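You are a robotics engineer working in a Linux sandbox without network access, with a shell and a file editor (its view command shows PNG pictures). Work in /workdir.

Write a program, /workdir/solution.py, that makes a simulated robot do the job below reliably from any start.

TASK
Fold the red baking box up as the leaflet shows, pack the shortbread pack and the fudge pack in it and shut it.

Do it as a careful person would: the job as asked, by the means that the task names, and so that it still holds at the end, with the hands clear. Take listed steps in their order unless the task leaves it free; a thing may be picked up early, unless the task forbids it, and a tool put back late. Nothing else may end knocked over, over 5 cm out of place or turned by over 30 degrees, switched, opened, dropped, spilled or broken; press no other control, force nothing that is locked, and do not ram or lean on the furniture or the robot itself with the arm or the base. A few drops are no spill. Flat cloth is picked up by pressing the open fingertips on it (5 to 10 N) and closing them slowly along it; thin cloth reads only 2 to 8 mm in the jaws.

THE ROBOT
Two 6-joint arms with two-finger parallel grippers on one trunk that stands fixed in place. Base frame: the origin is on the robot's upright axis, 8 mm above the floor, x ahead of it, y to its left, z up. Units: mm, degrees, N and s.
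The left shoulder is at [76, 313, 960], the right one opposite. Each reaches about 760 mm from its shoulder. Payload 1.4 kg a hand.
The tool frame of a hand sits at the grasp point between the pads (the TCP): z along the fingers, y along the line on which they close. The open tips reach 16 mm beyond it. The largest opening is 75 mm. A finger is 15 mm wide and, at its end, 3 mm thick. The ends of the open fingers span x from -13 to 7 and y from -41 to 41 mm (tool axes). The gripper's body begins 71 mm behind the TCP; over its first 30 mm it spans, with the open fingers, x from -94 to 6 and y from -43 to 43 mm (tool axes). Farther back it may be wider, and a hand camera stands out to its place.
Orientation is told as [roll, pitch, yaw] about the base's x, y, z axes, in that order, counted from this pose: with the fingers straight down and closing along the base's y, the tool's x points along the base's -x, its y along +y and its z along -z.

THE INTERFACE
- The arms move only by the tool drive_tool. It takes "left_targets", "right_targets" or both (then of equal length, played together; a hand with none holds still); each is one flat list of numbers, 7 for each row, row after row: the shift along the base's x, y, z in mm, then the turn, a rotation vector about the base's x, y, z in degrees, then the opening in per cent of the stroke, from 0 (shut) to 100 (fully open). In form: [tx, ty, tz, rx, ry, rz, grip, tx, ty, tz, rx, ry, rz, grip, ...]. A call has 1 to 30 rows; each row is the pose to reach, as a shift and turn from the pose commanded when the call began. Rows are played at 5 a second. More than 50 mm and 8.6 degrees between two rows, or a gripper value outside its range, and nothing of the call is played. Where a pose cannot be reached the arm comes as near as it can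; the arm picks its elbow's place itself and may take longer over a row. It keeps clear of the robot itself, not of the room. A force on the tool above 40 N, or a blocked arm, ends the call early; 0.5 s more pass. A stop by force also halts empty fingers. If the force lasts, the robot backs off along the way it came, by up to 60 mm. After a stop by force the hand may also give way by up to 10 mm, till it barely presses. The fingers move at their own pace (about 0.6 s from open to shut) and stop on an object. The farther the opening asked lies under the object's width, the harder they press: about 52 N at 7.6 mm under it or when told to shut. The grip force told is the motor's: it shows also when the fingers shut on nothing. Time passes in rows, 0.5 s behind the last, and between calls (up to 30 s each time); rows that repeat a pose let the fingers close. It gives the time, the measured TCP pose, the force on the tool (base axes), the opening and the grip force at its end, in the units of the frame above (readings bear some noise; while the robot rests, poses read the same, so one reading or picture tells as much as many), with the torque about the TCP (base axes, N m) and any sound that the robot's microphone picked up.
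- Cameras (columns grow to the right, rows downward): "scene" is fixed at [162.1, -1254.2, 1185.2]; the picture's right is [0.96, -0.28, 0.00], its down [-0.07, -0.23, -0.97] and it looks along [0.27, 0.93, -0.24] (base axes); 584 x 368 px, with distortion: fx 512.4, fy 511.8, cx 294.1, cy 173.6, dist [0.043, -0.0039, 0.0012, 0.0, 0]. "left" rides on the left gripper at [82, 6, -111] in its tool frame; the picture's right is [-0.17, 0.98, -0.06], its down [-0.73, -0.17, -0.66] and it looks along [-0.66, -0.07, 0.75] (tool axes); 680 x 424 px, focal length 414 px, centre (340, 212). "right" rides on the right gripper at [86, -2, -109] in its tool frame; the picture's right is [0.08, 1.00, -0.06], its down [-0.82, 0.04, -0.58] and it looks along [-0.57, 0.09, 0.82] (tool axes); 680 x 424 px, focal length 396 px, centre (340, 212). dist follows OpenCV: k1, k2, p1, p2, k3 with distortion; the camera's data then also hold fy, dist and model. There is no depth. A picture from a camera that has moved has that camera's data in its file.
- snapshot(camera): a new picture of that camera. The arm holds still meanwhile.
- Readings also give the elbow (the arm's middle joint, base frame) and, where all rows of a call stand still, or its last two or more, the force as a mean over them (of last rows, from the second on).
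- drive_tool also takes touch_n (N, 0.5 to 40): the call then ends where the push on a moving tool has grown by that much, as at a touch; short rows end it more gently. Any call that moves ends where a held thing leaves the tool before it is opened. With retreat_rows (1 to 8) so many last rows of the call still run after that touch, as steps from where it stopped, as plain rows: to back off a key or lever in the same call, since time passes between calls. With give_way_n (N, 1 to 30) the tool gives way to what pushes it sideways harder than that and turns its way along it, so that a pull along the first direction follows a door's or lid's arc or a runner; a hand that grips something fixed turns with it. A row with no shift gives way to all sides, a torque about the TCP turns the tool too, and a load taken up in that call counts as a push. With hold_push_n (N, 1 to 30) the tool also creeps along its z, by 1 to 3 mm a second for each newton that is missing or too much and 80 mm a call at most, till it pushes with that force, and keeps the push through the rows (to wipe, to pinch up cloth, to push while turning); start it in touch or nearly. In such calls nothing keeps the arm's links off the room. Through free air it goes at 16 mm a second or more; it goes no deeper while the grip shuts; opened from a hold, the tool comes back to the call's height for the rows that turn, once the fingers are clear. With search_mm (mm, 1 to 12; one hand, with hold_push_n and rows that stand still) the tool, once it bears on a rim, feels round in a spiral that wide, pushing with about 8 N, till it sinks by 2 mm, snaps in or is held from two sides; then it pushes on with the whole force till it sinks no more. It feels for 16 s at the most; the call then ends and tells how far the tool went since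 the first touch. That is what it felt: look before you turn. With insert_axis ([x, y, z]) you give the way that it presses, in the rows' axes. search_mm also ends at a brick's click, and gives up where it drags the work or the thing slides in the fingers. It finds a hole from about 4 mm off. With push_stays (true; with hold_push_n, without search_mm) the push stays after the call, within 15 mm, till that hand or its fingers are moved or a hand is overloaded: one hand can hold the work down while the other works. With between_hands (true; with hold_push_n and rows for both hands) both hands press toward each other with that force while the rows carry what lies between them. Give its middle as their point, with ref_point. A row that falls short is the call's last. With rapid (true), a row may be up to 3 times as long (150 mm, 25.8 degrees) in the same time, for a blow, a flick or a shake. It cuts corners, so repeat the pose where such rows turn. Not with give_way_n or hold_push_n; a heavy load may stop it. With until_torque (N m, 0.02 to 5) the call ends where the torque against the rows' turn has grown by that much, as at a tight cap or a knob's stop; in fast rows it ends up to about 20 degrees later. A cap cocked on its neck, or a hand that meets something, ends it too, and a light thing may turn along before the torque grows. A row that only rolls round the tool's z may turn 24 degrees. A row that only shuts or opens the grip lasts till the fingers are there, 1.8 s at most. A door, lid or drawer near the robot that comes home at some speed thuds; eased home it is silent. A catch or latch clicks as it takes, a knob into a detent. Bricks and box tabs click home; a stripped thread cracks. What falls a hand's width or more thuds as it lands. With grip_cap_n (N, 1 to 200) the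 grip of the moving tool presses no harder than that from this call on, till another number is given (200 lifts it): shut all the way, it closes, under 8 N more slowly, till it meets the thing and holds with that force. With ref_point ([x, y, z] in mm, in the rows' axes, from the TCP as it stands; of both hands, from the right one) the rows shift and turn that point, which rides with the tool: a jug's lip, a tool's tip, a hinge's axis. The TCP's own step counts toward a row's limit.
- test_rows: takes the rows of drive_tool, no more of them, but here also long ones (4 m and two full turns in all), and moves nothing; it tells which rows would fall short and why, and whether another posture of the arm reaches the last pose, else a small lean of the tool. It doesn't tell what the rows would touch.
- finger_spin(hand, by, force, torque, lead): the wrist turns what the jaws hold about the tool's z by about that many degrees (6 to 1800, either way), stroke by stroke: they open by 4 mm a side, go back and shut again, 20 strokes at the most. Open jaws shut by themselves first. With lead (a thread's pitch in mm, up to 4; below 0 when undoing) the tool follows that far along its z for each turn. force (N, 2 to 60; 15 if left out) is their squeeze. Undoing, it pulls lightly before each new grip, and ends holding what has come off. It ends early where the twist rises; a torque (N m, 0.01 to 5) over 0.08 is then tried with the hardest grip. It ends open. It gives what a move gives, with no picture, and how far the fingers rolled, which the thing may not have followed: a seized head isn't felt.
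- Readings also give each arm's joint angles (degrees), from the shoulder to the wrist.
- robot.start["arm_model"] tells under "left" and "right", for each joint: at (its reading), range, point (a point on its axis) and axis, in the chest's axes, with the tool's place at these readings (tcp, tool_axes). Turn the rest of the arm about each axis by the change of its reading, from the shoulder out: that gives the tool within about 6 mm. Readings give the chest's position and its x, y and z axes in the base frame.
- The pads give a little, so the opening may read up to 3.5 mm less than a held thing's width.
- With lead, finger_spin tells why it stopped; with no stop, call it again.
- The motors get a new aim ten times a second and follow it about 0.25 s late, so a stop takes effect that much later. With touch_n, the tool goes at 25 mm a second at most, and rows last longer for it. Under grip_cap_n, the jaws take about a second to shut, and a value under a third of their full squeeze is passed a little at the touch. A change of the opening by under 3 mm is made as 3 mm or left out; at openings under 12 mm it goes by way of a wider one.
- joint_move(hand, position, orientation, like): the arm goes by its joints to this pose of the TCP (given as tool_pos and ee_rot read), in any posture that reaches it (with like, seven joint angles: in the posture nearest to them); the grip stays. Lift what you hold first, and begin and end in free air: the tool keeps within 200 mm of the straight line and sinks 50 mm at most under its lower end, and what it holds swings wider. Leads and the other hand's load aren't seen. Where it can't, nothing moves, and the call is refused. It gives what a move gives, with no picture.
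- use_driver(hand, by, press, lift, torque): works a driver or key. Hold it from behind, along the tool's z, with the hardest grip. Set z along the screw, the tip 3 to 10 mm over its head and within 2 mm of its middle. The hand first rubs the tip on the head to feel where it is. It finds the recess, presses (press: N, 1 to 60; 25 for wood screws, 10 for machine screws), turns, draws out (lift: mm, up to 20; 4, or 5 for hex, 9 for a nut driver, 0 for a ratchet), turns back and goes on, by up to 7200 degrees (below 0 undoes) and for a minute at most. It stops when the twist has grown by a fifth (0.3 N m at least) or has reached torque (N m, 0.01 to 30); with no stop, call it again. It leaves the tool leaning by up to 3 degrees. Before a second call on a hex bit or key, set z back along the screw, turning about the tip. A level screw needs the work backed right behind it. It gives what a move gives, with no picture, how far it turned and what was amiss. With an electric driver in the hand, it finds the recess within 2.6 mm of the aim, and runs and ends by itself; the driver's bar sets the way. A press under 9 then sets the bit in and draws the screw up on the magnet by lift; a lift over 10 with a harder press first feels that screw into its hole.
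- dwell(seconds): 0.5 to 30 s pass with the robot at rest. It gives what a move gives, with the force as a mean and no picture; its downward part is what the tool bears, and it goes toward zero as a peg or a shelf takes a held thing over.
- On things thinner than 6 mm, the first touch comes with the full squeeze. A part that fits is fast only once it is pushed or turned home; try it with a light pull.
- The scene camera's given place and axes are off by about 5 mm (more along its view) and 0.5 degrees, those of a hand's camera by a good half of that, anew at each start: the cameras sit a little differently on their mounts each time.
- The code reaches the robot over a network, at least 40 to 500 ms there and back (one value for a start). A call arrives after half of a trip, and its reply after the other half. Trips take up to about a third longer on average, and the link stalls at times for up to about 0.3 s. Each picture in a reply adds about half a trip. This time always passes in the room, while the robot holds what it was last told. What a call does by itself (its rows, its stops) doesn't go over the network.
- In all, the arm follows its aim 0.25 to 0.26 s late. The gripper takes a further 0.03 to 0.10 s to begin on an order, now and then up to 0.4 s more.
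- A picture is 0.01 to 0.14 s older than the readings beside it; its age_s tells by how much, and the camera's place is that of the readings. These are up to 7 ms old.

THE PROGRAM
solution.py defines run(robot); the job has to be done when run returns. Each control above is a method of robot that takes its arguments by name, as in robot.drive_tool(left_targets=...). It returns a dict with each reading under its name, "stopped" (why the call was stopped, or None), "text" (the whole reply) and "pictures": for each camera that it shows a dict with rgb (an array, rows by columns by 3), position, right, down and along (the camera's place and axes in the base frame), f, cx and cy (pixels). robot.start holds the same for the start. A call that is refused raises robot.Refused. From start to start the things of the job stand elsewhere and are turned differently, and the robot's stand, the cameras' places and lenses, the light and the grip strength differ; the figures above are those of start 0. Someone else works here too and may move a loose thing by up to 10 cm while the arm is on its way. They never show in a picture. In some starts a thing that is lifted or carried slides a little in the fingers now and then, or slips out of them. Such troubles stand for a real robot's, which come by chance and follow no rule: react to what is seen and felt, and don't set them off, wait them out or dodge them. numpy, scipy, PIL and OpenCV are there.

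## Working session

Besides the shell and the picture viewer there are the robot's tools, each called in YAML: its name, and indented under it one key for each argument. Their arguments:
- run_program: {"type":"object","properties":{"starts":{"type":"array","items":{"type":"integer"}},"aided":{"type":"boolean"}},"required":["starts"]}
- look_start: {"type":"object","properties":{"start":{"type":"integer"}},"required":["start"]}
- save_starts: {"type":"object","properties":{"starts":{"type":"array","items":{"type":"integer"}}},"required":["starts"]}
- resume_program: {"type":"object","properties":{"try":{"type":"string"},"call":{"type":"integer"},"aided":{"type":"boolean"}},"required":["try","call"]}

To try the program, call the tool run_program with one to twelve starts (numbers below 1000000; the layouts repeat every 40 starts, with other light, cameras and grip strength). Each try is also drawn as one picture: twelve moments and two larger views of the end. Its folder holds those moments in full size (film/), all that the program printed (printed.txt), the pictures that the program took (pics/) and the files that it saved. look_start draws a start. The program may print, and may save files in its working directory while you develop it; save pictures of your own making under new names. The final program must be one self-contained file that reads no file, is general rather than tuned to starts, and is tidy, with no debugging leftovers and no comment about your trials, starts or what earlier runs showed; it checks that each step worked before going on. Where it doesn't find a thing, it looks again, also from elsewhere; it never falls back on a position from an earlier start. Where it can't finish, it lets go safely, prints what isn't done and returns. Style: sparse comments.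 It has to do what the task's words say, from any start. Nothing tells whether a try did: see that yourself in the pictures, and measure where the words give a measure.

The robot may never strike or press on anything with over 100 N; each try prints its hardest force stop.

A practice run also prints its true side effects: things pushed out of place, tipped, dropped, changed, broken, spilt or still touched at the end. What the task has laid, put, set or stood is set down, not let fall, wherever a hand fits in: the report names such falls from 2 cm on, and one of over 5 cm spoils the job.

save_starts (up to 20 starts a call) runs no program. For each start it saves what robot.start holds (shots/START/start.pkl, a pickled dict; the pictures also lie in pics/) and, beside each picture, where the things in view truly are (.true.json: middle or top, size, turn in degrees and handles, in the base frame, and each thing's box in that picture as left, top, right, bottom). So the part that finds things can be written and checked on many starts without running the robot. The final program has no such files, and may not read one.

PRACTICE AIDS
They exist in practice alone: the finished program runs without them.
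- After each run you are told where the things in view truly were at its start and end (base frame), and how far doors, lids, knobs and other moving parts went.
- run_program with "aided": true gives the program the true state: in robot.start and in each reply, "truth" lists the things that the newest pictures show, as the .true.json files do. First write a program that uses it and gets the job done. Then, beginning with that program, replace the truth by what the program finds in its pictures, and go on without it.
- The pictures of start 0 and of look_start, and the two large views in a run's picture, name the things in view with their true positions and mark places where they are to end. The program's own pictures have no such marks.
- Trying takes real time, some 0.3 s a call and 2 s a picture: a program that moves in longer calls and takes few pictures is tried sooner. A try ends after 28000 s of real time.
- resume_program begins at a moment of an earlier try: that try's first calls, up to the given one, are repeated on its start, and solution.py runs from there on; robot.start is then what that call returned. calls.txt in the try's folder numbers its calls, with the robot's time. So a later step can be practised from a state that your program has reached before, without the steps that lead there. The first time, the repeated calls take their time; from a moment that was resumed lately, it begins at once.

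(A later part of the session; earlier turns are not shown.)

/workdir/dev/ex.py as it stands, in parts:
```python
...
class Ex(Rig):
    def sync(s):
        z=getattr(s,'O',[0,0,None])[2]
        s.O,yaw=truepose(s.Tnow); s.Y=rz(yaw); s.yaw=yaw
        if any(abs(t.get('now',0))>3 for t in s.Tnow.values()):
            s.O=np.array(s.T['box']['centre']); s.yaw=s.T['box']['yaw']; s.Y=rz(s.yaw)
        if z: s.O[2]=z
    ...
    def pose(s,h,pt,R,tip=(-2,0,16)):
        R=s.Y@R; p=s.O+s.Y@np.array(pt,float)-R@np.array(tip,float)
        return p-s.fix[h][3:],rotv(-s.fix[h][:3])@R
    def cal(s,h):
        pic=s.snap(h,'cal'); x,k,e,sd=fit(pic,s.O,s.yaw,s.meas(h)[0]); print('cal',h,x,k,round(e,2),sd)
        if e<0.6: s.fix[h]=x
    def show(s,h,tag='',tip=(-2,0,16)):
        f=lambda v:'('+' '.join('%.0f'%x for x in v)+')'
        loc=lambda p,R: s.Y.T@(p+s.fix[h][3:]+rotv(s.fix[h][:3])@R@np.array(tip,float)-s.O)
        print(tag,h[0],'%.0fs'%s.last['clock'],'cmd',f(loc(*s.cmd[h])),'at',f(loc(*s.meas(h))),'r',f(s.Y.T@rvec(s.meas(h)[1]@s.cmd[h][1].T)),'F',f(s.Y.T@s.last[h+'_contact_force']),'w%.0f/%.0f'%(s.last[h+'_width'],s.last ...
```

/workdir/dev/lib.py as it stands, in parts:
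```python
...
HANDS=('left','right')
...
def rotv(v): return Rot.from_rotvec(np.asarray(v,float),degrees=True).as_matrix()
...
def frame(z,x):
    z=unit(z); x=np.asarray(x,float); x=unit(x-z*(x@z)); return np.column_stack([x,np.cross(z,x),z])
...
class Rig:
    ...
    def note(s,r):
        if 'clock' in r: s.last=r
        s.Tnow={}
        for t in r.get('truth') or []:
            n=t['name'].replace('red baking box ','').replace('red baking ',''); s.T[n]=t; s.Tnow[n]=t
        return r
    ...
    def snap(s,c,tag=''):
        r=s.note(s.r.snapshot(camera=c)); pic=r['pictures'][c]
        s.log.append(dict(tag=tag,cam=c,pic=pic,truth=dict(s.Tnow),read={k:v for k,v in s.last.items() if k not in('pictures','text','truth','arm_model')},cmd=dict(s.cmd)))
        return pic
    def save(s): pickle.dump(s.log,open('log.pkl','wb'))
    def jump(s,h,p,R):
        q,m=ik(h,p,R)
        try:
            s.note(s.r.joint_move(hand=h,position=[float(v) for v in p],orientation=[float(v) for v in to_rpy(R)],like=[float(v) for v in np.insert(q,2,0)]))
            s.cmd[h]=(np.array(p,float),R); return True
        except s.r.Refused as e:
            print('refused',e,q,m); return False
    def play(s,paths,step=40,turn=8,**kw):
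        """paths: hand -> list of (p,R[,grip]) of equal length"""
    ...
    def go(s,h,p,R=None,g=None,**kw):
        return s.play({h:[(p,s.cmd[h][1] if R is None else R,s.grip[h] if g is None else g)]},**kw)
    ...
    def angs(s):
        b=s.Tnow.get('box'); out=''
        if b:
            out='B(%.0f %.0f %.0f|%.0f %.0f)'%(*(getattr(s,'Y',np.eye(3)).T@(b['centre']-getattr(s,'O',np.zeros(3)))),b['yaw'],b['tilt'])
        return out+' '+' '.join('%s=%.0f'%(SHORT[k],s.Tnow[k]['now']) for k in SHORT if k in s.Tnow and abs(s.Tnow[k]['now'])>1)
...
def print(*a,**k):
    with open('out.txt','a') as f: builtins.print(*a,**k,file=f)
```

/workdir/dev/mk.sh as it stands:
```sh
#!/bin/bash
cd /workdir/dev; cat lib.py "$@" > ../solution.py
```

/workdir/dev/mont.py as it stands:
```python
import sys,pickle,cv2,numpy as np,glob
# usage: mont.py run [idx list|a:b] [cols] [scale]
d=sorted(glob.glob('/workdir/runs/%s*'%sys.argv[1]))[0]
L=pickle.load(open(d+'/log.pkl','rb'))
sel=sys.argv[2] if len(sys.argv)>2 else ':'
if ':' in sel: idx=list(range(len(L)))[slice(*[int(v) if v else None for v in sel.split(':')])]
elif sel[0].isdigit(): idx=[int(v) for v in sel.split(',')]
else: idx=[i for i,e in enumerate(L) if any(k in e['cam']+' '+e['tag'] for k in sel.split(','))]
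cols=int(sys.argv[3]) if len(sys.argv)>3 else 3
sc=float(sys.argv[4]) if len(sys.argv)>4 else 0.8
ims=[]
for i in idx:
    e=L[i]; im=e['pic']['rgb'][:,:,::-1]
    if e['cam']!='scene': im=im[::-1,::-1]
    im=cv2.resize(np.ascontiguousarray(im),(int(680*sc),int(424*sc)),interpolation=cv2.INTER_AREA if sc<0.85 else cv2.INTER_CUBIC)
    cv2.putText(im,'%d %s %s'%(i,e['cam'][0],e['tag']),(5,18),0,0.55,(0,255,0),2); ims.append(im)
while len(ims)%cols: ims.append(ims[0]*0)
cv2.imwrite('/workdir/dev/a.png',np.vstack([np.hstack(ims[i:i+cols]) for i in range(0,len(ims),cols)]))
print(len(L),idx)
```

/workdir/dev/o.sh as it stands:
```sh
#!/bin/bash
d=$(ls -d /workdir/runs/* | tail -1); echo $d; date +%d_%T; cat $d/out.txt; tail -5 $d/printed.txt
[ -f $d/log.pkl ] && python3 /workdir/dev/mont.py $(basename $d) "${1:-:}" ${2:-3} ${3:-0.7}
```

```bash
cd /workdir; ls start0/pics runs/015_start10 runs/015_start10/*/; cat shots/10/pics/000_scene.true.json | head -150
```

```text
runs/015_start10:
calls.txt
film
film.png
log.pkl
out.txt
pics
printed.txt
solution.py

runs/015_start10/film/:
00_0s.png
01_0s.png
02_5s.png
03_5s.png
04_5s.png
05_11s.png
06_11s.png
07_14s.png
08_14s.png
09_14s.png
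10_19s.png
11_19s.png

runs/015_start10/pics/:
000_left.json
000_left.png
000_right.json
000_right.png
000_scene.json
000_scene.png
003_right.json
003_right.png
005_right.json
005_right.png
008_right.json
008_right.png
011_right.json
011_right.png
015_right.json
015_right.png
017_right.json
017_right.png
018_scene.json
018_scene.png

start0/pics:
000_left.json
000_left.png
000_right.json
000_right.png
000_scene.json
000_scene.png
{"time_s": 0.0, "things": [{"name": "red baking box", "centre": [476.0, 0.0, 747.0], "size": [173.0, 183.0, 3.0], "yaw": 13.0, "tilt": 0, "foot_top_z": [746.0, 749.0], "box": [298, 172, 381, 202]}, {"name": "shortbread pack", "centre": [475.0, 563.0, 756.0], "size": [135.0, 52.0, 20.0], "yaw": 38.0, "tilt": 0, "foot_top_z": [746.0, 766.0], "box": [151, 284, 261, 332]}, {"name": "red baking box inside", "top": [475.0, 1.0, 749.0], "size": [146.0, 146.0], "yaw": 13.0}, {"name": "fudge pack", "centre": [654.0, -296.0, 756.0], "size": [135.0, 52.0, 20.0], "yaw": 36.0, "tilt": 0, "foot_top_z": [746.0, 766.0], "box": [291, 140, 341, 152]}, {"name": "red baking box left lid wing", "centre": [326.0, 201.0, 747.0], "handles": [[311.0, 208.0, 747.0]], "moves": "turns", "axis": [-0.22, 0.97, 0.0], "pivot": [345.0, 202.0, 747.0], "now": 0.0, "shut_open": [90.0, 0.0], "box": [374, 210, 398, 246]}, {"name": "red baking box lid", "centre": [425.0, 220.0, 747.0], "moves": "turns", "axis": [0.97, 0.22, 0.0], "pivot": [444.0, 136.0, 747.0], "now": 0.0, "shut_open": [90.0, 0.0], "box": [277, 205, 377, 248]}, {"name": "red baking box lid flap", "centre": [401.0, 324.0, 747.0], "handles": [[398.0, 336.0, 747.0]], "moves": "turns", "axis": [0.97, 0.22, 0.0], "pivot": [405.0, 304.0, 747.0], "now": 0.0, "shut_open": [90.0, 0.0], "box": [280, 240, 371, 258]}, {"name": "red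 baking box left back ear", "centre": [342.0, 87.0, 747.0], "handles": [[347.0, 109.0, 747.0]], "moves": "turns", "axis": [0.97, 0.22, 0.0], "pivot": [347.0, 61.0, 747.0], "now": 0.0, "shut_open": [90.0, 0.0], "box": [381, 201, 403, 213]}, {"name": "red baking box back wall", "centre": [450.0, 113.0, 747.0], "moves": "turns", "axis": [0.97, 0.22, 0.0], "pivot": [455.0, 89.0, 747.0], "now": -0.0, "shut_open": [90.0, 0.0], "box": [294, 196, 380, 211]}, {"name": "red baking box right lid wing", "centre": [522.0, 246.0, 747.0], "handles": [[533.0, 260.0, 747.0]], "moves": "turns", "axis": [0.22, -0.97, 0.0], "pivot": [505.0, 239.0, 747.0], "now": 0.0, "shut_open": [90.0, 0.0], "box": [259, 205, 295, 239]}, {"name": "red baking box right back ear", "centre": [557.0, 137.0, 747.0], "handles": [[549.0, 156.0, 747.0]], "moves": "turns", "axis": [0.97, 0.22, 0.0], "pivot": [564.0, 111.0, 747.0], "now": 0.0, "shut_open": [90.0, 0.0], "box": [274, 195, 296, 205]}, {"name": "red baking box left side", "centre": [368.0, -25.0, 747.0], "moves": "turns", "axis": [-0.22, 0.97, 0.0], "pivot": [391.0, -20.0, 747.0], "now": 0.0, "shut_open": [90.0, 0.0], "box": [380, 176, 403, 204]}, {"name": "red baking box right side", "centre": [583.0, 25.0, 747.0], "moves": "turns", "axis": [0.22, -0.97, 0.0], "pivot": [560.0, 19.0, 747.0], "now": 0.0, "shut_open": [90.0, 0.0], "box": [276, 171, 310, 197]}, {"name": "red baking box left front ear", "centre": [394.0, -139.0, 747.0], "handles": [[409.0, -159.0, 747.0]], "moves": "turns", "axis": [-0.97, -0.22, 0.0], "pivot": [387.0, -111.0, 747.0], "now": -0.0, "shut_open": [90.0, 0.0], "box": [383, 169, 400, 177]}, {"name": "leaflet", "centre": [730.0, 217.0, 879.0], "size": [420.0, 193.0, 265.0], "yaw": -90.0, "tilt": 0, "foot_top_z": [746.0, 1011.0],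 "box": [78, 62, 279, 250]}, {"name": "red baking box inner wall", "centre": [514.0, -166.0, 747.0], "handles": [[517.0, -181.0, 747.0]], "moves": "turns", "axis": [-0.97, -0.22, 0.0], "pivot": [508.0, -143.0, 747.0], "now": 0.0, "shut_open": [90.0, 0.0], "box": [315, 161, 381, 169]}]}
```

View /workdir/start0/pics/000_scene.png

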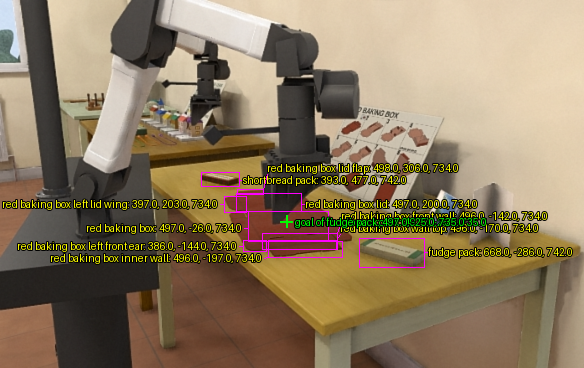

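View /workdir/dev/a.png

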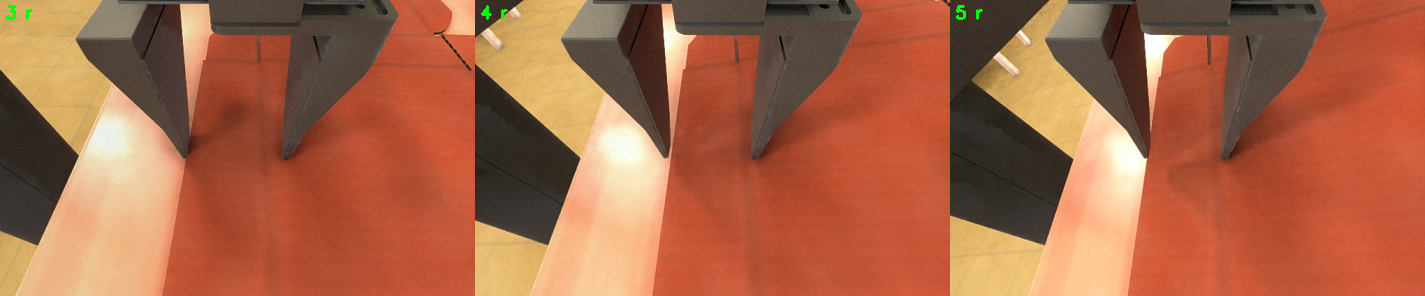

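```bash
cd /workdir/dev; cat > e6.py <<'EOF'
def pinch(g,h,c,u,L,sg,press=35,a1=25):
    c=np.array([*c,0.]); u=np.array([*u,0.]); ax=np.cross(u,[0,0,1])
    R0=frame([0,0,-1],np.cross(sg*u,[0,0,-1]))
    R=lambda a: rotv(ax*a)@R0
    tb=lambda w:(-2,-sg*w/2,16)
    P=lambda b,z,a,w: g.pose(h,c-u*b+[0,0,z],R(a),tb(w))+(w/.75,)
    w0=min(75,L+22); b0=w0-L-6
    g.go(h,g.cmd[h][0],g=w0/.75)
    if not g.jump(h,*P(b0,90,-2.5,w0)[:2]): return
    g.cal(h)
    g.play({h:[P(b0,25,-2.5,w0)]},step=15); g.cal(h)
    g.play({h:[P(b0,-press,-2.5,w0)]},step=8); g.show(h,'down',tip=tb(w0)); g.snap(h)
    g.play({h:[P(b0,-press,-2.5,w0-6),P(b0,-press,-2.5,w0-10),P(b0,-press,4,w0-13),P(b0-2,-press,11,w0-16),P(b0-4,-press,18,w0-16),P(b0-6,-press,a1,w0-16)]}); g.show(h,'roll',tip=tb(w0-16)); g.snap(h)
    g.play({h:[P(b0-6,-press,40,w0-20)]}); g.show(h,'roll',tip=tb(w0-20)); g.snap(h)
    g.play({h:[P(b0-6,-press,20,w0-30),P(b0-6,-press,10,20)]}); g.show(h,'unroll',tip=tb(20)); g.snap(h)
    g.play({h:[P(3,-5,5,0)]*3}); g.show(h,'shut',tip=tb(0))
    g.play({h:[P(3,-5,5,60)]*3}); g.show(h,'open',tip=tb(60)); g.snap(h)
    g.play({h:[P(20,100,0,60)]},step=20); g.show(h,'up',tip=tb(60))
def run(robot):
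    g=Ex(robot); g.sync()
    home={h:g.cmd[h] for h in HANDS}
    pinch(g,'right',(-86.5,0),(-1,0),48.3,1)
    g.jump('right',*home['right']); g.snap('scene'); g.sync()
    pinch(g,'left',(-82,240),(-1,0),38,-1)
    g.snap('scene'); print(g.angs())
    g.save()
EOF
./mk.sh ex.py e6.py
```

```text
(no output)
```

run_program:
  starts: [10]
  aided: true

```text
start 10: the program ran to its end; ended at 36 s after 37 calls; force stops 0; side effects: none; picture: runs/016_start10/film.png
truly, at the start (base frame, mm): red baking box middle [476.0, 0.0, 747.0], turned 13.0 degrees; shortbread pack middle [475.0, 563.0, 756.0], turned 38.0 degrees; red baking box inside top [475.0, 1.0, 749.0], turned 13.0 degrees; fudge pack middle [654.0, -296.0, 756.0], turned 36.0 degrees; red baking box left lid wing middle [326.0, 201.0, 747.0], turned to 0.0 degrees (shut 90.0, open 0.0); red baking box lid middle [425.0, 220.0, 747.0], turned to 0.0 degrees (shut 90.0, open 0.0); red baking box lid flap middle [401.0, 324.0, 747.0], turned to 0.0 degrees (shut 90.0, open 0.0); red baking box left back ear middle [342.0, 87.0, 747.0], turned to 0.0 degrees (shut 90.0, open 0.0); red baking box back wall middle [450.0, 113.0, 747.0], turned to -0.0 degrees (shut 90.0, open 0.0); red baking box right lid wing middle [522.0, 246.0, 747.0], turned to 0.0 degrees (shut 90.0, open 0.0); red baking box right back ear middle [557.0, 137.0, 747.0], turned to 0.0 degrees (shut 90.0, open 0.0); red baking box left side middle [368.0, -25.0, 747.0], turned to 0.0 degrees (shut 90.0, open 0.0); red baking box right side middle [583.0, 25.0, 747.0], turned to 0.0 degrees (shut 90.0, open 0.0); red baking box left front ear middle [394.0, -139.0, 747.0], turned to -0.0 degrees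 (shut 90.0, open 0.0); leaflet middle [730.0, 217.0, 879.0], turned -90.0 degrees; red baking box inner wall middle [514.0, -166.0, 747.0], turned to 0.0 degrees (shut 90.0, open 0.0)
truly, at the end (base frame, mm): red baking box middle [479.0, 2.0, 748.0], turned 13.0 degrees; shortbread pack middle [475.0, 563.0, 756.0], turned 38.0 degrees; red baking box inside top [478.0, 3.0, 749.0], turned 13.0 degrees; fudge pack middle [654.0, -296.0, 756.0], turned 36.0 degrees; red baking box left lid wing middle [329.0, 203.0, 750.0], turned to 6.7 degrees (shut 90.0, open 0.0); red baking box lid middle [428.0, 222.0, 747.0], turned to 0.0 degrees (shut 90.0, open 0.0); red baking box lid flap middle [404.0, 325.0, 748.0], turned to 0.1 degrees (shut 90.0, open 0.0); red baking box left back ear middle [345.0, 89.0, 748.0], turned to 0.0 degrees (shut 90.0, open 0.0); red baking box back wall middle [453.0, 114.0, 748.0], turned to -0.0 degrees (shut 90.0, open 0.0); red baking box right lid wing middle [525.0, 248.0, 748.0], turned to 0.0 degrees (shut 90.0, open 0.0); red baking box right back ear middle [560.0, 139.0, 748.0], turned to 0.0 degrees (shut 90.0, open 0.0); red baking box left side middle [371.0, -23.0, 748.0], turned to 0.0 degrees (shut 90.0, open 0.0); red baking box right side middle [587.0, 27.0, 748.0], turned to 0.0 degrees (shut 90.0, open 0.0); red baking box left front ear middle [397.0, -138.0, 748.0], turned to 0.2 degrees (shut 90.0, open 0.0); red baking box front wall middle [505.0, -111.0, 748.0], turned to 0.0 degrees (shut 90.0, open 0.0); leaflet middle [730.0, 217.0, 879.0], turned -90.0 degrees
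truly, parts that move: red baking box left lid wing turns from 90 (shut) to 0 (open) degrees: 0 at the start, 0 to 6.7 on the way, 6.7 at the end; red baking box lid turns from 90 (shut) to 0 (open) degrees: 0 at the start, 0 to 0.1 on the way, 0 at the end; red baking box lid flap turns from 90 (shut) to 0 (open) degrees: 0 at the start, 0 to 0.1 on the way, 0.1 at the end; red baking box left back ear turns from 90 (shut) to 0 (open) degrees: 0 at the start, 0 to 0 on the way, 0 at the end; red baking box back wall turns from 90 (shut) to 0 (open) degrees: -0 at the start, -0.1 to -0 on the way, -0 at the end; red baking box right lid wing turns from 90 (shut) to 0 (open) degrees: 0 at the start, 0 to 0 on the way, 0 at the end; red baking box right back ear turns from 90 (shut) to 0 (open) degrees: 0 at the start, 0 to 0 on the way, 0 at the end; red baking box left side turns from 90 (shut) to 0 (open) degrees: 0 at the start, 0 to 0 on the way, 0 at the end
```

```bash
cd /workdir/dev; ./o.sh : 4 0.6
```

```text
/workdir/runs/016_start10
04_12:50:51
cal right [ 0.9 -1.6 -2.  -5.7  5.  -0.9] 151 0.47 [0.1 0.1 0.  0.2 0.4 0.5]
cal right [ 1.8 -1.6 -1.8 -6.1  5.5 -5.9] 123 0.14 [0.2 0.1 0.1 0.2 0.3 0.6]
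down r 7s cmd (-70 -0 -35) at (-69 5 -3) r (1 -0 -0) F (-5 -2 13) w70/1 B(0 -0 1|13 0) 
  ! 9.1 {'right hand short': 'row 6 (row 6: joint 4 at its end (1 is at the shoulder); short by 2.0 mm and 5.0 degrees)'}
roll r 9s cmd (-80 3 -1) at (-80 3 -1) r (0 0 0) F (-0 1 11) w54/0 B(3 0 1|13 0) 
  ! 10.2 {'right hand short': 'row 1 (row 1: joint 4 at its end (1 is at the shoulder); short by 10.0 mm and 6.0 degrees)'}
roll r 10s cmd (-79 3 2) at (-79 3 2) r (0 0 0) F (-8 -2 9) w54/0 B(3 0 1|13 0) 
unroll r 12s cmd (-76 -0 -35) at (-78 7 -1) r (1 1 0) F (-4 2 25) w20/0 B(1 1 1|13 0) 
shut r 13s cmd (-83 -0 -5) at (-80 5 -3) r (1 -0 0) F (0 3 15) w0/40 B(1 1 1|13 0) 
open r 14s cmd (-83 -0 -5) at (-77 5 -3) r (1 -1 1) F (-1 3 16) w59/0 B(4 0 1|13 0) 
up r 16s cmd (-67 0 100) at (-70 -4 52) r (0 2 0) F (3 2 -2) w60/0 B(4 0 1|13 0) 
cal left [-1.3  0.2  4.2 -0.4  2.9 -4.3] 180 0.48 [0.1 0.1 0.  0.2 0.2 0.4]
cal left [-0.4 -0.6  3.8 -1.2  1.4 -4.4] 113 0.45 [0.1 0.1 0.  0.1 0.2 0.5]
down l 25s cmd (-66 240 -35) at (-65 239 -3) r (1 0 0) F (-5 1 28) w60/1 B(-0 0 2|13 0) 
roll l 27s cmd (-72 240 -35) at (-74 238 -3) r (1 0 0) F (-2 -2 14) w43/0 B(-0 -1 2|13 0) lw=7
roll l 29s cmd (-72 240 -35) at (-76 239 -1) r (1 1 1) F (-1 0 11) w40/0 B(-0 -1 2|13 0) lw=7
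unroll l 31s cmd (-72 240 -35) at (-77 239 -3) r (1 2 1) F (-0 -3 20) w20/0 B(-1 1 2|13 0) lw=7
shut l 32s cmd (-79 240 -5) at (-79 238 -2) r (0 1 0) F (4 -2 2) w0/45 B(-2 1 2|13 0) lw=7
open l 34s cmd (-79 240 -5) at (-75 239 -2) r (-0 0 -0) F (2 -1 4) w60/0 B(-1 2 2|13 0) lw=7
up l 36s cmd (-62 240 100) at (-65 243 93) r (0 1 -0) F (-0 1 -2) w60/0 B(-1 2 2|13 0) lw=7
B(-1 2 2|13 0) lw=7
16 [0, 1, 2, 3, 4, 5, 6, 7, 8, 9, 10, 11, 12, 13, 14, 15]
```

View /workdir/dev/a.png

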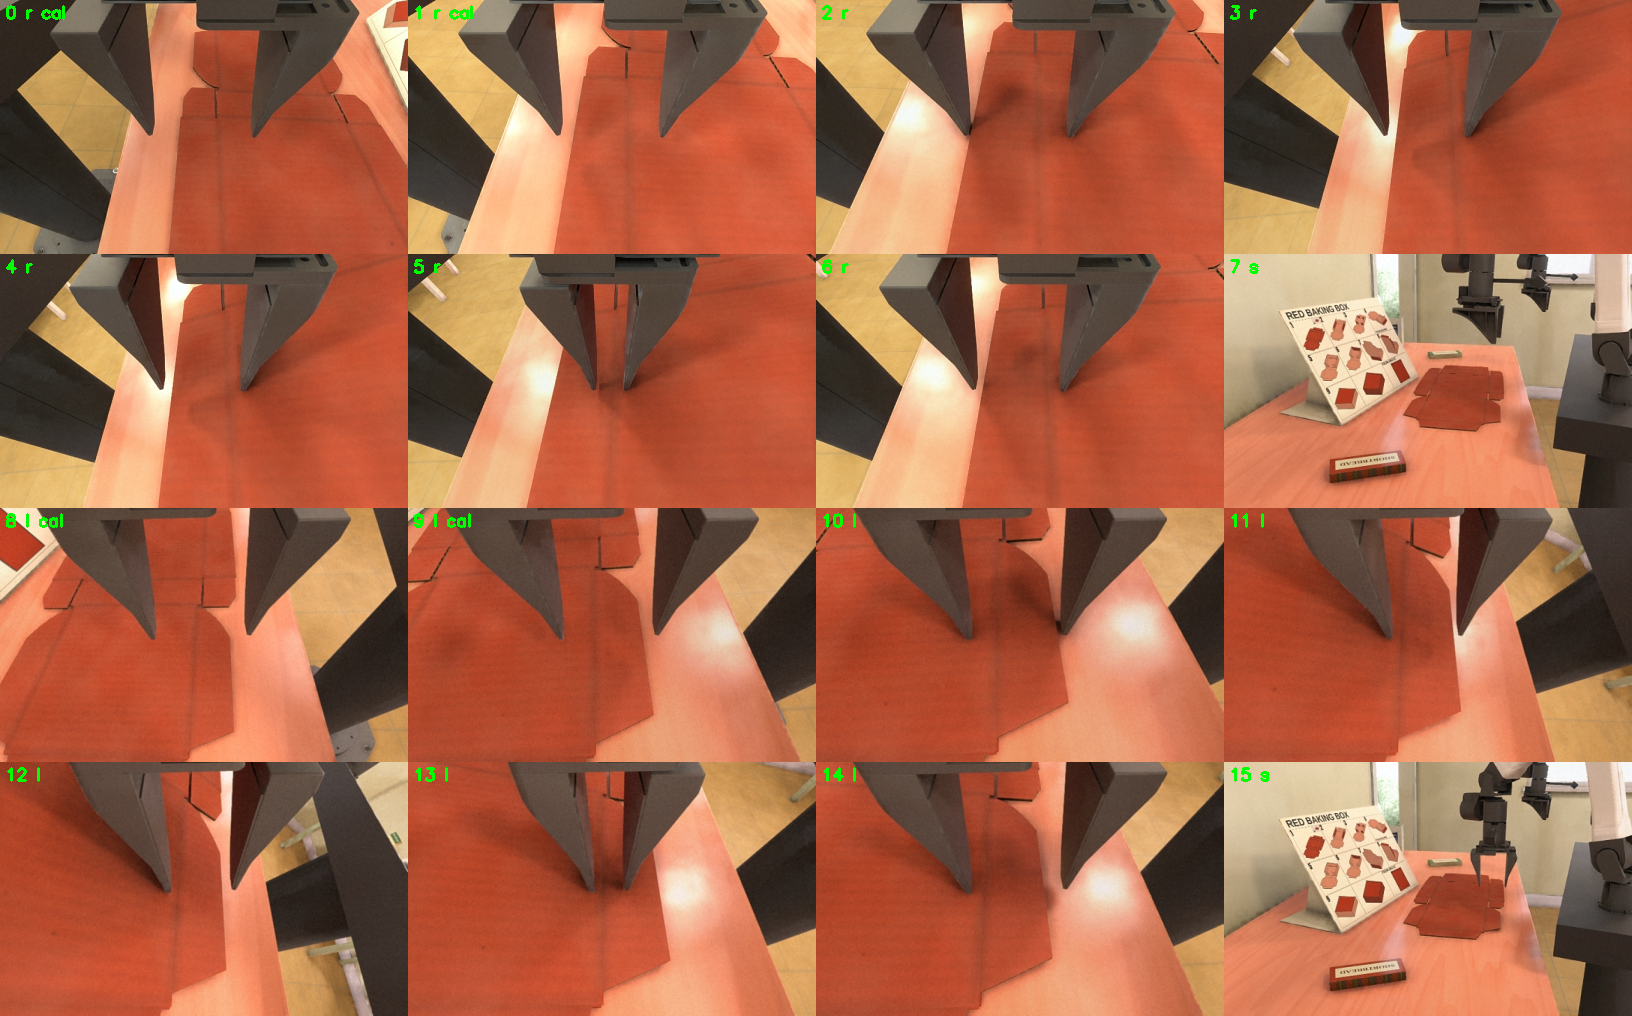

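```bash
cd /workdir/dev; cat > e6.py <<'EOF'
def pinch(g,h,c,u,L,sg,press=35,cap=12,angles=(1,4,8,12,16)):
    c=np.array([*c,0.]); u=np.array([*u,0.]); ax=np.cross(u,[0,0,1])
    R0=frame([0,0,-1],np.cross(sg*u,[0,0,-1]))
    R=lambda a: rotv(ax*a)@R0
    tb=lambda w:(-2,-sg*w/2,16)
    P=lambda b,z,a,w,gr=None: g.pose(h,c-u*b+[0,0,z],R(a),tb(w))+(w/.75 if gr is None else gr,)
    b=16; w=L+b
    g.go(h,g.cmd[h][0],g=w/.75,grip_cap_n=200)
    if not g.jump(h,*P(b-8,90,-3.5,w)[:2]): return
    g.cal(h)
    g.play({h:[P(b-8,25,-3.5,w)]},step=15); g.cal(h)
    g.play({h:[P(b-8,-3,-3.5,w),P(b+6,-3,-3.5,w)]},step=5); g.show(h,'land',tip=tb(w))
    g.play({h:[P(b+4,-press,-3.5,w)]},step=8); g.show(h,'down',tip=tb(w)); g.snap(h)
    g.play({h:[P(b+4,-press,-3.5,w,0)]},grip_cap_n=cap); g.show(h,'sq',tip=tb(w)); g.snap(h)
    for a in angles:
        g.play({h:[P(b+2,-press,a,w,0)]},turn=3); g.show(h,'roll%d'%a,tip=tb(w))
        if g.last[h+'_width']<L-10: break
    g.snap(h)
    g.play({h:[P(b+2,-press,a,w,100)]},grip_cap_n=200); g.show(h,'open',tip=tb(w))
    g.play({h:[P(b,100,a,w,100)]},step=20); g.show(h,'up',tip=tb(60))
def run(robot):
    g=Ex(robot); g.sync()
    home={h:g.cmd[h] for h in HANDS}
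    pinch(g,'right',(-86.5,0),(-1,0),48.3,1)
    g.jump('right',*home['right']); g.snap('scene'); g.sync()
    pinch(g,'left',(-82,240),(-1,0),38,-1,angles=(1,4,8,12,16,22,28,34,40))
    g.snap('scene'); print(g.angs())
    g.save()
EOF
./mk.sh ex.py e6.py
```

```text
(no output)
```

run_program:
  starts: [10]
  aided: true

```text
start 10: the program ran to its end; ended at 52 s after 39 calls; force stops 0; side effects: none; picture: runs/017_start10/film.png
truly, at the start (base frame, mm): red baking box middle [476.0, 0.0, 747.0], turned 13.0 degrees; shortbread pack middle [475.0, 563.0, 756.0], turned 38.0 degrees; red baking box inside top [475.0, 1.0, 749.0], turned 13.0 degrees; fudge pack middle [654.0, -296.0, 756.0], turned 36.0 degrees; red baking box left lid wing middle [326.0, 201.0, 747.0], turned to 0.0 degrees (shut 90.0, open 0.0); red baking box lid middle [425.0, 220.0, 747.0], turned to 0.0 degrees (shut 90.0, open 0.0); red baking box lid flap middle [401.0, 324.0, 747.0], turned to 0.0 degrees (shut 90.0, open 0.0); red baking box left back ear middle [342.0, 87.0, 747.0], turned to 0.0 degrees (shut 90.0, open 0.0); red baking box back wall middle [450.0, 113.0, 747.0], turned to -0.0 degrees (shut 90.0, open 0.0); red baking box right lid wing middle [522.0, 246.0, 747.0], turned to 0.0 degrees (shut 90.0, open 0.0); red baking box right back ear middle [557.0, 137.0, 747.0], turned to 0.0 degrees (shut 90.0, open 0.0); red baking box left side middle [368.0, -25.0, 747.0], turned to 0.0 degrees (shut 90.0, open 0.0); red baking box right side middle [583.0, 25.0, 747.0], turned to 0.0 degrees (shut 90.0, open 0.0); red baking box left front ear middle [394.0, -139.0, 747.0], turned to -0.0 degrees (shut 90.0, open 0.0); leaflet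 middle [730.0, 217.0, 879.0], turned -90.0 degrees; red baking box inner wall middle [514.0, -166.0, 747.0], turned to 0.0 degrees (shut 90.0, open 0.0)
truly, at the end (base frame, mm): red baking box middle [478.0, 3.0, 748.0], turned 14.0 degrees; shortbread pack middle [475.0, 563.0, 756.0], turned 38.0 degrees; red baking box inside top [477.0, 4.0, 749.0], turned 14.0 degrees; fudge pack middle [654.0, -296.0, 756.0], turned 36.0 degrees; red baking box left lid wing middle [326.0, 202.0, 750.0], turned to 8.4 degrees (shut 90.0, open 0.0); red baking box lid middle [424.0, 222.0, 747.0], turned to 0.0 degrees (shut 90.0, open 0.0); red baking box lid flap middle [399.0, 325.0, 748.0], turned to 0.1 degrees (shut 90.0, open 0.0); red baking box left back ear middle [343.0, 89.0, 748.0], turned to 0.0 degrees (shut 90.0, open 0.0); red baking box back wall middle [450.0, 115.0, 748.0], turned to -0.0 degrees (shut 90.0, open 0.0); red baking box right lid wing middle [522.0, 249.0, 748.0], turned to 0.0 degrees (shut 90.0, open 0.0); red baking box right back ear middle [558.0, 140.0, 748.0], turned to 0.0 degrees (shut 90.0, open 0.0); red baking box left side middle [370.0, -23.0, 748.0], turned to 0.5 degrees (shut 90.0, open 0.0); red baking box right side middle [585.0, 29.0, 748.0], turned to 0.0 degrees (shut 90.0, open 0.0); leaflet middle [730.0, 217.0, 879.0], turned -90.0 degrees; red baking box left front ear middle [398.0, -138.0, 748.0], turned to -0.0 degrees (shut 90.0, open 0.0); red baking box front wall middle [505.0, -110.0, 748.0], turned to 0.0 degrees (shut 90.0, open 0.0)
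truly, parts that move: red baking box left lid wing turns from 90 (shut) to 0 (open) degrees: 0 at the start, 0 to 23.8 on the way, 8.4 at the end; red baking box lid turns from 90 (shut) to 0 (open) degrees: 0 at the start, 0 to 0 on the way, 0 at the end; red baking box lid flap turns from 90 (shut) to 0 (open) degrees: 0 at the start, 0 to 0.1 on the way, 0.1 at the end; red baking box left back ear turns from 90 (shut) to 0 (open) degrees: 0 at the start, 0 to 0 on the way, 0 at the end; red baking box back wall turns from 90 (shut) to 0 (open) degrees: -0 at the start, -0 to -0 on the way, -0 at the end; red baking box right lid wing turns from 90 (shut) to 0 (open) degrees: 0 at the start, 0 to 0 on the way, 0 at the end; red baking box right back ear turns from 90 (shut) to 0 (open) degrees: 0 at the start, 0 to 0 on the way, 0 at the end; red baking box left side turns from 90 (shut) to 0 (open) degrees: 0 at the start, 0 to 3.7 on the way, 0.5 at the end
```

```bash
cd /workdir/dev; ./o.sh : 4 0.6
```

```text
/workdir/runs/017_start10
04_12:52:57
cal right [ 0.2 -1.9 -2.  -6.3  8.4 -0.3] 160 0.49 [0.1 0.1 0.  0.3 0.5 0.5]
cal right [ 0.8 -2.4 -1.4 -5.4  4.5 -2.6] 116 0.02 [0.1 0.1 0.  0.2 0.3 0.4]
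land r 8s cmd (-64 -0 -3) at (-70 -1 1) r (-0 1 -0) F (-4 -3 0) w64/0 B(1 -0 2|13 0) 
down r 9s cmd (-66 -0 -35) at (-71 -1 0) r (-0 1 -0) F (-6 -2 14) w64/0 B(1 -0 2|13 0) 
sq r 15s cmd (-66 -0 -35) at (-71 -1 -0) r (-1 1 -0) F (-6 -2 14) w62/7 B(2 -0 1|13 0) 
roll1 r 16s cmd (-68 0 -35) at (-71 -1 0) r (-2 -1 -0) F (-8 -2 13) w62/7 B(2 -0 1|13 0) LS=4
roll4 r 18s cmd (-68 -0 -35) at (-67 -0 0) r (-2 -1 -0) F (-8 -2 14) w48/0 B(3 0 1|13 0) 
roll8 r 19s cmd (-68 0 -35) at (-57 1 -1) r (-1 -3 -0) F (-7 -2 10) w23/0 B(1 1 1|13 0) 
open r 21s cmd (-68 0 -35) at (-79 1 3) r (-2 1 -0) F (-6 0 15) w74/0 B(4 1 1|13 0) 
up r 23s cmd (-73 -0 100) at (-75 -2 90) r (-1 1 -0) F (-2 0 -3) w75/0 B(5 1 1|13 0) 
cal left [-1.4  0.2  4.1 -0.2  3.  -4.1] 183 0.48 [0.1 0.1 0.  0.2 0.2 0.4]
cal left [-0.5 -0.6  3.8 -1.4  1.5 -4.3] 113 0.49 [0.1 0.1 0.  0.1 0.2 0.5]
land l 32s cmd (-60 240 -3) at (-66 240 -1) r (-0 1 0) F (-5 3 4) w54/1 B(0 -0 2|13 0) 
down l 34s cmd (-62 240 -35) at (-66 240 -4) r (1 1 0) F (-8 1 30) w54/1 B(0 -0 2|13 0) 
sq l 40s cmd (-62 240 -35) at (-67 240 -3) r (1 1 0) F (-6 -2 31) w52/12 B(0 -0 2|13 0) 
roll1 l 41s cmd (-64 240 -35) at (-67 240 -4) r (2 -1 0) F (-10 -2 24) w51/9 B(0 -0 2|13 0) lw=4
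roll4 l 42s cmd (-64 240 -35) at (-67 240 -4) r (2 -1 0) F (-9 -2 24) w51/8 B(0 -0 2|13 0) lw=8
roll8 l 43s cmd (-64 240 -35) at (-68 240 -4) r (2 0 -0) F (-6 -2 22) w50/15 B(0 -0 2|13 0) lw=14
roll12 l 44s cmd (-64 240 -35) at (-67 240 -4) r (2 -0 -0) F (-6 -1 19) w49/13 B(0 -0 2|13 0) lw=19
roll16 l 45s cmd (-64 240 -35) at (-67 239 -4) r (1 0 -0) F (-4 -1 18) w49/10 B(0 -0 2|13 0) lw=24
roll22 l 47s cmd (-64 240 -35) at (-62 239 -7) r (1 -0 0) F (-2 -1 13) w30/0 B(-0 0 2|13 0) lw=8
roll28 l 48s cmd (-64 240 -35) at (-60 239 -10) r (1 -1 0) F (3 -1 9) w14/0 B(-1 0 2|13 0) lw=8
open l 50s cmd (-64 240 -35) at (-90 238 3) r (1 6 2) F (-1 -4 15) w74/0 B(-2 1 2|14 0) lw=8
up l 52s cmd (-63 240 99) at (-66 240 93) r (0 1 0) F (-3 1 -2) w75/0 B(-1 1 2|14 0) lw=8
B(-1 1 2|14 0) lw=8
12 [0, 1, 2, 3, 4, 5, 6, 7, 8, 9, 10, 11]
```

```bash
cd /workdir/dev; cat > e6.py <<'EOF'
def pinch(g,h,c,u,L,sg,press=35,cap=15,angles=(15,30,45),over=(0,15,30,45)):
    c=np.array([*c,0.]); u=np.array([*u,0.]); ax=np.cross(u,[0,0,1])
    R0=frame([0,0,-1],np.cross(sg*u,[0,0,-1]))
    R=lambda a: rotv(ax*a)@R0
    tb=lambda w:(-2,-sg*w/2,16)
    P=lambda b,z,a,w,gr=None: g.pose(h,c-u*b+[0,0,z],R(a),tb(w))+(w/.75 if gr is None else gr,)
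    b=22; w=L+b
    g.go(h,g.cmd[h][0],g=w/.75,grip_cap_n=200)
    if not g.jump(h,*P(b-8,90,-3.5,w)[:2]): return
    g.cal(h)
    g.play({h:[P(b-8,25,-3.5,w)]},step=15); g.cal(h)
    for a in angles:
        g.play({h:[P(b-8,-3,-5,w),P(b+6,-3,-5,w)]},step=5,grip_cap_n=200)
        g.play({h:[P(b+2,-press,-5,w)]},step=8); g.show(h,'down',tip=tb(w))
        g.play({h:[P(b,-press,-4,w,0)]},grip_cap_n=cap); g.show(h,'sq',tip=tb(w)); g.snap(h)
        w1=g.last[h+'_width']
        g.play({h:[P(b-2,-press,a,w1-a/8,0)]},turn=7); g.show(h,'roll%d'%a,tip=tb(w)); g.snap(h)
        g.play({h:[P(b,-press,a,w)]*2,},grip_cap_n=200); g.show(h,'open',tip=tb(w))
        g.play({h:[P(b-8,15,-5,w)]},step=20)
    for a in over:
        g.play({h:[P(b,3,0,w),P(10,3,0,w)]},step=10)
        g.play({h:[P(2,3,0,3)]},step=1.5); g.show(h,'close',tip=tb(0))
        g.play({h:[P(2,3,a,3)]}); g.show(h,'over',tip=tb(0)); g.snap(h)
        g.play({h:[P(4,5,0,10),P(10,5,0,w),P(10,5,0,w)]}); g.show(h,'open',tip=tb(w))
    g.play({h:[P(b,100,0,w,100)]},step=20); g.show(h,'up',tip=tb(60))
    g.note(g.r.dwell(seconds=10)); g.show(h,'dw')
def run(robot):
    g=Ex(robot); g.sync()
    home={h:g.cmd[h] for h in HANDS}
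    pinch(g,'left',(-82,240),(-1,0),38,-1,press=25)
    g.jump('left',*home['left']); g.snap('scene'); g.sync()
    pinch(g,'right',(-86.5,0),(-1,0),48.3,1,press=50,cap=18,angles=(15,15,15),over=(0,15))
    g.snap('scene'); print(g.angs())
    g.save()
EOF
./mk.sh ex.py e6.py
```

```text
(no output)
```

run_program:
  starts: [10]
  aided: true

```text
start 10: the program ran to its end; ended at 149 s after 95 calls; force stops 0; side effects: none; picture: runs/018_start10/film.png
truly, at the start (base frame, mm): red baking box middle [476.0, 0.0, 747.0], turned 13.0 degrees; shortbread pack middle [475.0, 563.0, 756.0], turned 38.0 degrees; red baking box inside top [475.0, 1.0, 749.0], turned 13.0 degrees; fudge pack middle [654.0, -296.0, 756.0], turned 36.0 degrees; red baking box left lid wing middle [326.0, 201.0, 747.0], turned to 0.0 degrees (shut 90.0, open 0.0); red baking box lid middle [425.0, 220.0, 747.0], turned to 0.0 degrees (shut 90.0, open 0.0); red baking box lid flap middle [401.0, 324.0, 747.0], turned to 0.0 degrees (shut 90.0, open 0.0); red baking box left back ear middle [342.0, 87.0, 747.0], turned to 0.0 degrees (shut 90.0, open 0.0); red baking box back wall middle [450.0, 113.0, 747.0], turned to -0.0 degrees (shut 90.0, open 0.0); red baking box right lid wing middle [522.0, 246.0, 747.0], turned to 0.0 degrees (shut 90.0, open 0.0); red baking box right back ear middle [557.0, 137.0, 747.0], turned to 0.0 degrees (shut 90.0, open 0.0); red baking box left side middle [368.0, -25.0, 747.0], turned to 0.0 degrees (shut 90.0, open 0.0); red baking box right side middle [583.0, 25.0, 747.0], turned to 0.0 degrees (shut 90.0, open 0.0); red baking box left front ear middle [394.0, -139.0, 747.0], turned to -0.0 degrees (shut 90.0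, open 0.0); leaflet middle [730.0, 217.0, 879.0], turned -90.0 degrees; red baking box inner wall middle [514.0, -166.0, 747.0], turned to 0.0 degrees (shut 90.0, open 0.0)
truly, at the end (base frame, mm): red baking box middle [479.0, -8.0, 748.0], turned 4.0 degrees; shortbread pack middle [475.0, 563.0, 756.0], turned 38.0 degrees; red baking box inside top [479.0, -6.0, 749.0], turned 4.0 degrees; fudge pack middle [654.0, -296.0, 756.0], turned 36.0 degrees; red baking box left side middle [369.0, -17.0, 749.0], turned to 2.7 degrees (shut 90.0, open 0.0); red baking box left back ear middle [360.0, 98.0, 749.0], turned to 0.1 degrees (shut 90.0, open 0.0); red baking box left front ear middle [378.0, -134.0, 749.0], turned to 0.0 degrees (shut 90.0, open 0.0); red baking box back wall middle [470.0, 107.0, 747.0], turned to -0.0 degrees (shut 90.0, open 0.0); red baking box front wall middle [488.0, -123.0, 748.0], turned to 0.0 degrees (shut 90.0, open 0.0); red baking box wall top middle [490.0, -151.0, 748.0], turned to -0.0 degrees (shut 90.0, open 0.0); red baking box left lid wing middle [362.0, 213.0, 752.0], turned to 14.3 degrees (shut 90.0, open 0.0); red baking box inner wall middle [492.0, -178.0, 748.0], turned to -0.0 degrees (shut 90.0, open 0.0); red baking box right side middle [589.0, 1.0, 748.0], turned to 0.0 degrees (shut 90.0, open 0.0); red baking box lid middle [462.0, 218.0, 747.0], turned to 0.0 degrees (shut 90.0, open 0.0); red baking box right back ear middle [580.0, 115.0, 748.0], turned to 0.1 degrees (shut 90.0, open 0.0); red baking box right front ear middle [598.0, -117.0, 748.0], turned to 0.0 degrees (shut 90.0, open 0.0)
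truly, parts that move: red baking box left lid wing turns from 90 (shut) to 0 (open) degrees: 0 at the start, 0 to 19.3 on the way, 14.3 at the end; red baking box lid turns from 90 (shut) to 0 (open) degrees: 0 at the start, 0 to 0.1 on the way, 0 at the end; red baking box lid flap turns from 90 (shut) to 0 (open) degrees: 0 at the start, 0 to 0.1 on the way, 0.1 at the end; red baking box left back ear turns from 90 (shut) to 0 (open) degrees: 0 at the start, 0 to 0.1 on the way, 0.1 at the end; red baking box back wall turns from 90 (shut) to 0 (open) degrees: -0 at the start, -0.1 to -0 on the way, -0 at the end; red baking box right lid wing turns from 90 (shut) to 0 (open) degrees: 0 at the start, 0 to 0 on the way, 0 at the end; red baking box right back ear turns from 90 (shut) to 0 (open) degrees: 0 at the start, 0 to 0.1 on the way, 0.1 at the end; red baking box left side turns from 90 (shut) to 0 (open) degrees: 0 at the start, 0 to 3.7 on the way, 2.7 at the end
```

```bash
cd /workdir/dev; ./o.sh : 5 0.5
```

```text
/workdir/runs/018_start10
04_12:56:04
cal left [-1.5  0.2  4.1 -0.   3.1 -3.6] 180 0.49 [0.1 0.1 0.  0.2 0.2 0.3]
cal left [-0.4 -0.6  3.8 -1.   1.7 -4.1] 117 0.42 [0.1 0.1 0.  0.1 0.2 0.4]
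down l 8s cmd (-58 240 -25) at (-65 238 -1) r (-0 2 0) F (-5 0 26) w60/1 B(0 -0 1|13 0) 
sq l 9s cmd (-60 240 -25) at (-65 238 -2) r (0 1 0) F (-6 0 22) w52/16 B(-1 0 2|13 0) 
roll15 l 12s cmd (-57 240 -26) at (-59 237 -6) r (0 0 0) F (-1 -2 9) w28/0 B(-2 0 2|13 0) lw=6
open l 13s cmd (-60 240 -25) at (-75 237 -2) r (1 3 0) F (-1 -2 14) w60/0 B(-2 0 2|13 0) lw=6
down l 18s cmd (-58 240 -25) at (-65 239 -1) r (-0 2 0) F (-4 2 25) w61/1 B(-1 1 2|13 0) lw=6
sq l 19s cmd (-60 240 -25) at (-67 239 -2) r (0 1 0) F (-6 -1 22) w54/12 B(-2 2 2|13 0) lw=8
roll30 l 21s cmd (-58 240 -28) at (-68 239 -6) r (1 2 1) F (-4 0 6) w40/0 B(-1 1 2|13 0) lw=16
open l 22s cmd (-60 240 -25) at (-76 239 -2) r (1 4 1) F (3 -4 10) w59/0 B(-2 2 2|13 0) lw=16
down l 28s cmd (-58 240 -25) at (-64 239 -1) r (0 2 -0) F (-5 2 27) w60/0 B(-1 2 2|13 0) lw=16
sq l 29s cmd (-60 240 -25) at (-66 240 -2) r (1 1 0) F (-5 -1 22) w52/10 B(-2 3 2|13 0) lw=16
roll45 l 31s cmd (-57 240 -30) at (-67 239 -9) r (1 1 1) F (-3 1 4) w33/0 B(-1 1 2|13 0) lw=19
open l 33s cmd (-60 240 -25) at (-69 237 -1) r (2 1 3) F (-7 2 11) w58/0 B(8 1 2|13 0) lw=19
close l 40s cmd (-82 240 3) at (-85 242 5) r (0 0 0) F (-3 0 1) w2/1 B(16 -3 2|9 0) lw=10
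over l 41s cmd (-82 240 3) at (-85 242 5) r (0 0 0) F (-3 1 2) w2/1 B(16 -3 2|9 0) lw=10
open l 42s cmd (-72 240 5) at (-69 242 4) r (0 0 0) F (2 -1 -1) w60/1 B(16 -3 2|8 0) lw=12
close l 48s cmd (-82 240 3) at (-85 241 5) r (0 0 -0) F (-3 1 2) w3/1 B(18 0 2|9 0) lw=10
over l 49s cmd (-81 240 3) at (-85 241 7) r (0 -0 -0) F (-5 3 2) w3/0 B(19 -0 2|9 0) lw=12
open l 51s cmd (-72 240 5) at (-69 240 4) r (0 -0 0) F (3 -0 -1) w60/1 B(20 -2 2|7 0) lw=8
close l 56s cmd (-82 240 3) at (-85 240 6) r (0 -0 0) F (-3 0 1) w4/1 B(17 1 2|9 0) lw=11
over l 58s cmd (-81 240 4) at (-84 240 8) r (1 -0 0) F (-5 2 2) w4/0 B(18 1 2|9 0) lw=12
open l 60s cmd (-72 240 5) at (-71 241 5) r (0 0 0) F (3 -1 -0) w60/0 B(19 -0 2|7 0) lw=10
close l 65s cmd (-82 240 3) at (-85 241 5) r (0 0 0) F (-3 2 3) w3/1 B(17 1 2|9 1) lw=10
over l 67s cmd (-81 240 4) at (-83 240 9) r (1 -1 -0) F (-6 3 2) w2/0 B(17 1 2|9 0) lw=12
open l 69s cmd (-72 240 5) at (-71 242 4) r (0 -1 -0) F (-0 -0 1) w60/0 B(18 1 2|7 0) LS=1 lw=9
up l 71s cmd (-60 240 100) at (-64 240 94) r (0 -0 0) F (-1 -1 -2) w75/0 B(18 1 2|7 0) LS=1 lw=14
dw l 82s cmd (-90 240 100) at (-94 239 93) r (0 -1 0) F (1 -1 -2) w75/0 B(18 1 2|7 0) LS=1 lw=14
cal right [ 0.3 -3.  -2.  -9.6 10.1 -6.6] 151 0.49 [0.1 0.1 0.1 0.3 0.5 0.5]
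cal right [ 0.3 -2.6 -1.5 -5.9  4.4 -2.8] 124 0.13 [0.2 0.1 0.  0.2 0.4 0.6]
down r 93s cmd (-62 -0 -50) at (-67 -0 1) r (-0 1 -0) F (-6 -3 21) w70/1 B(0 0 2|7 0) LS=1 lw=14
sq r 94s cmd (-64 -0 -50) at (-70 -0 -0) r (-2 1 -0) F (-12 -4 21) w63/16 B(0 0 1|7 0) lw=14
roll15 r 96s cmd (-62 0 -51) at (-60 -8 2) r (-2 -1 -1) F (-2 -2 15) w41/0 B(4 1 1|7 0) LS=3 lw=14
open r 98s cmd (-64 -0 -50) at (-72 -6 6) r (-2 1 -1) F (-1 2 16) w70/0 B(4 1 1|7 0) LS=3 lw=14
down r 103s cmd (-62 -0 -50) at (-71 -0 0) r (-1 2 0) F (-6 -3 21) w71/1 B(3 -0 2|7 0) LS=3 lw=14
sq r 104s cmd (-64 -0 -50) at (-70 -0 -0) r (-1 1 0) F (-9 -4 20) w60/13 B(1 -0 1|7 0) LS=3 lw=14
roll15 r 107s cmd (-61 -0 -52) at (-54 -8 0) r (-2 -3 -1) F (-1 1 15) w28/0 B(3 1 1|6 0) LS=4 lw=14
open r 109s cmd (-64 -0 -50) at (-72 -7 6) r (-3 1 -1) F (0 1 17) w70/0 B(4 1 1|6 0) LS=4 lw=14
down r 114s cmd (-62 -0 -50) at (-71 -1 -0) r (-1 2 -0) F (-7 -3 21) w71/2 B(3 -1 2|6 0) LS=4 lw=14
sq r 116s cmd (-64 -0 -50) at (-71 -1 -0) r (-2 1 -0) F (-8 -2 17) w60/13 B(-0 -1 1|6 0) LS=4 lw=14
roll15 r 118s cmd (-60 -0 -52) at (-63 -8 1) r (-3 -1 -1) F (-3 -1 13) w37/0 B(2 -0 1|6 0) LS=3 lw=14
open r 119s cmd (-64 -0 -50) at (-75 -6 5) r (-3 1 -1) F (1 2 17) w70/0 B(3 -0 1|6 0) LS=3 lw=14
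close r 126s cmd (-86 -0 3) at (-86 1 7) r (0 -0 -0) F (-6 -4 1) w3/0 B(2 -1 1|6 0) LS=3 lw=14
over r 127s cmd (-86 -0 3) at (-86 1 7) r (0 -0 -0) F (-5 -3 0) w3/0 B(2 -1 1|6 0) LS=3 lw=14
open r 128s cmd (-76 -0 5) at (-74 -1 2) r (-0 -0 0) F (4 3 1) w70/0 B(-18 -9 2|4 0) lw=14
close r 134s cmd (-86 -0 3) at (-87 2 7) r (0 -1 -0) F (-5 -4 1) w3/0 B(-16 -9 2|4 0) LS=3 lw=14
  ! 135.1 {'right hand short': 'row 2 (row 2: joint 4 at its end (1 is at the shoulder); short by 2.0 mm and 3.0 degrees)'}
over r 135s cmd (-80 1 14) at (-80 1 14) r (0 0 0) F (3 1 1) w3/0 B(-16 -9 2|4 0) LS=3 lw=14
open r 137s cmd (-76 -0 5) at (-78 3 2) r (0 0 2) F (-1 1 3) w70/0 B(-15 -11 1|4 0) lw=14
up r 138s cmd (-70 0 100) at (-80 -4 75) r (-2 3 1) F (-1 -0 -2) w73/0 B(-15 -11 2|4 0) LS=3 lw=14
dw r 149s cmd (-100 0 100) at (-110 -4 77) r (-2 3 1) F (-0 -0 -1) w73/0 B(-15 -11 2|4 0) LS=3 lw=14
B(-15 -11 2|4 0) LS=3 lw=14
24 [0, 1, 2, 3, 4, 5, 6, 7, 8, 9, 10, 11, 12, 13, 14, 15, 16, 17, 18, 19, 20, 21, 22, 23]
```

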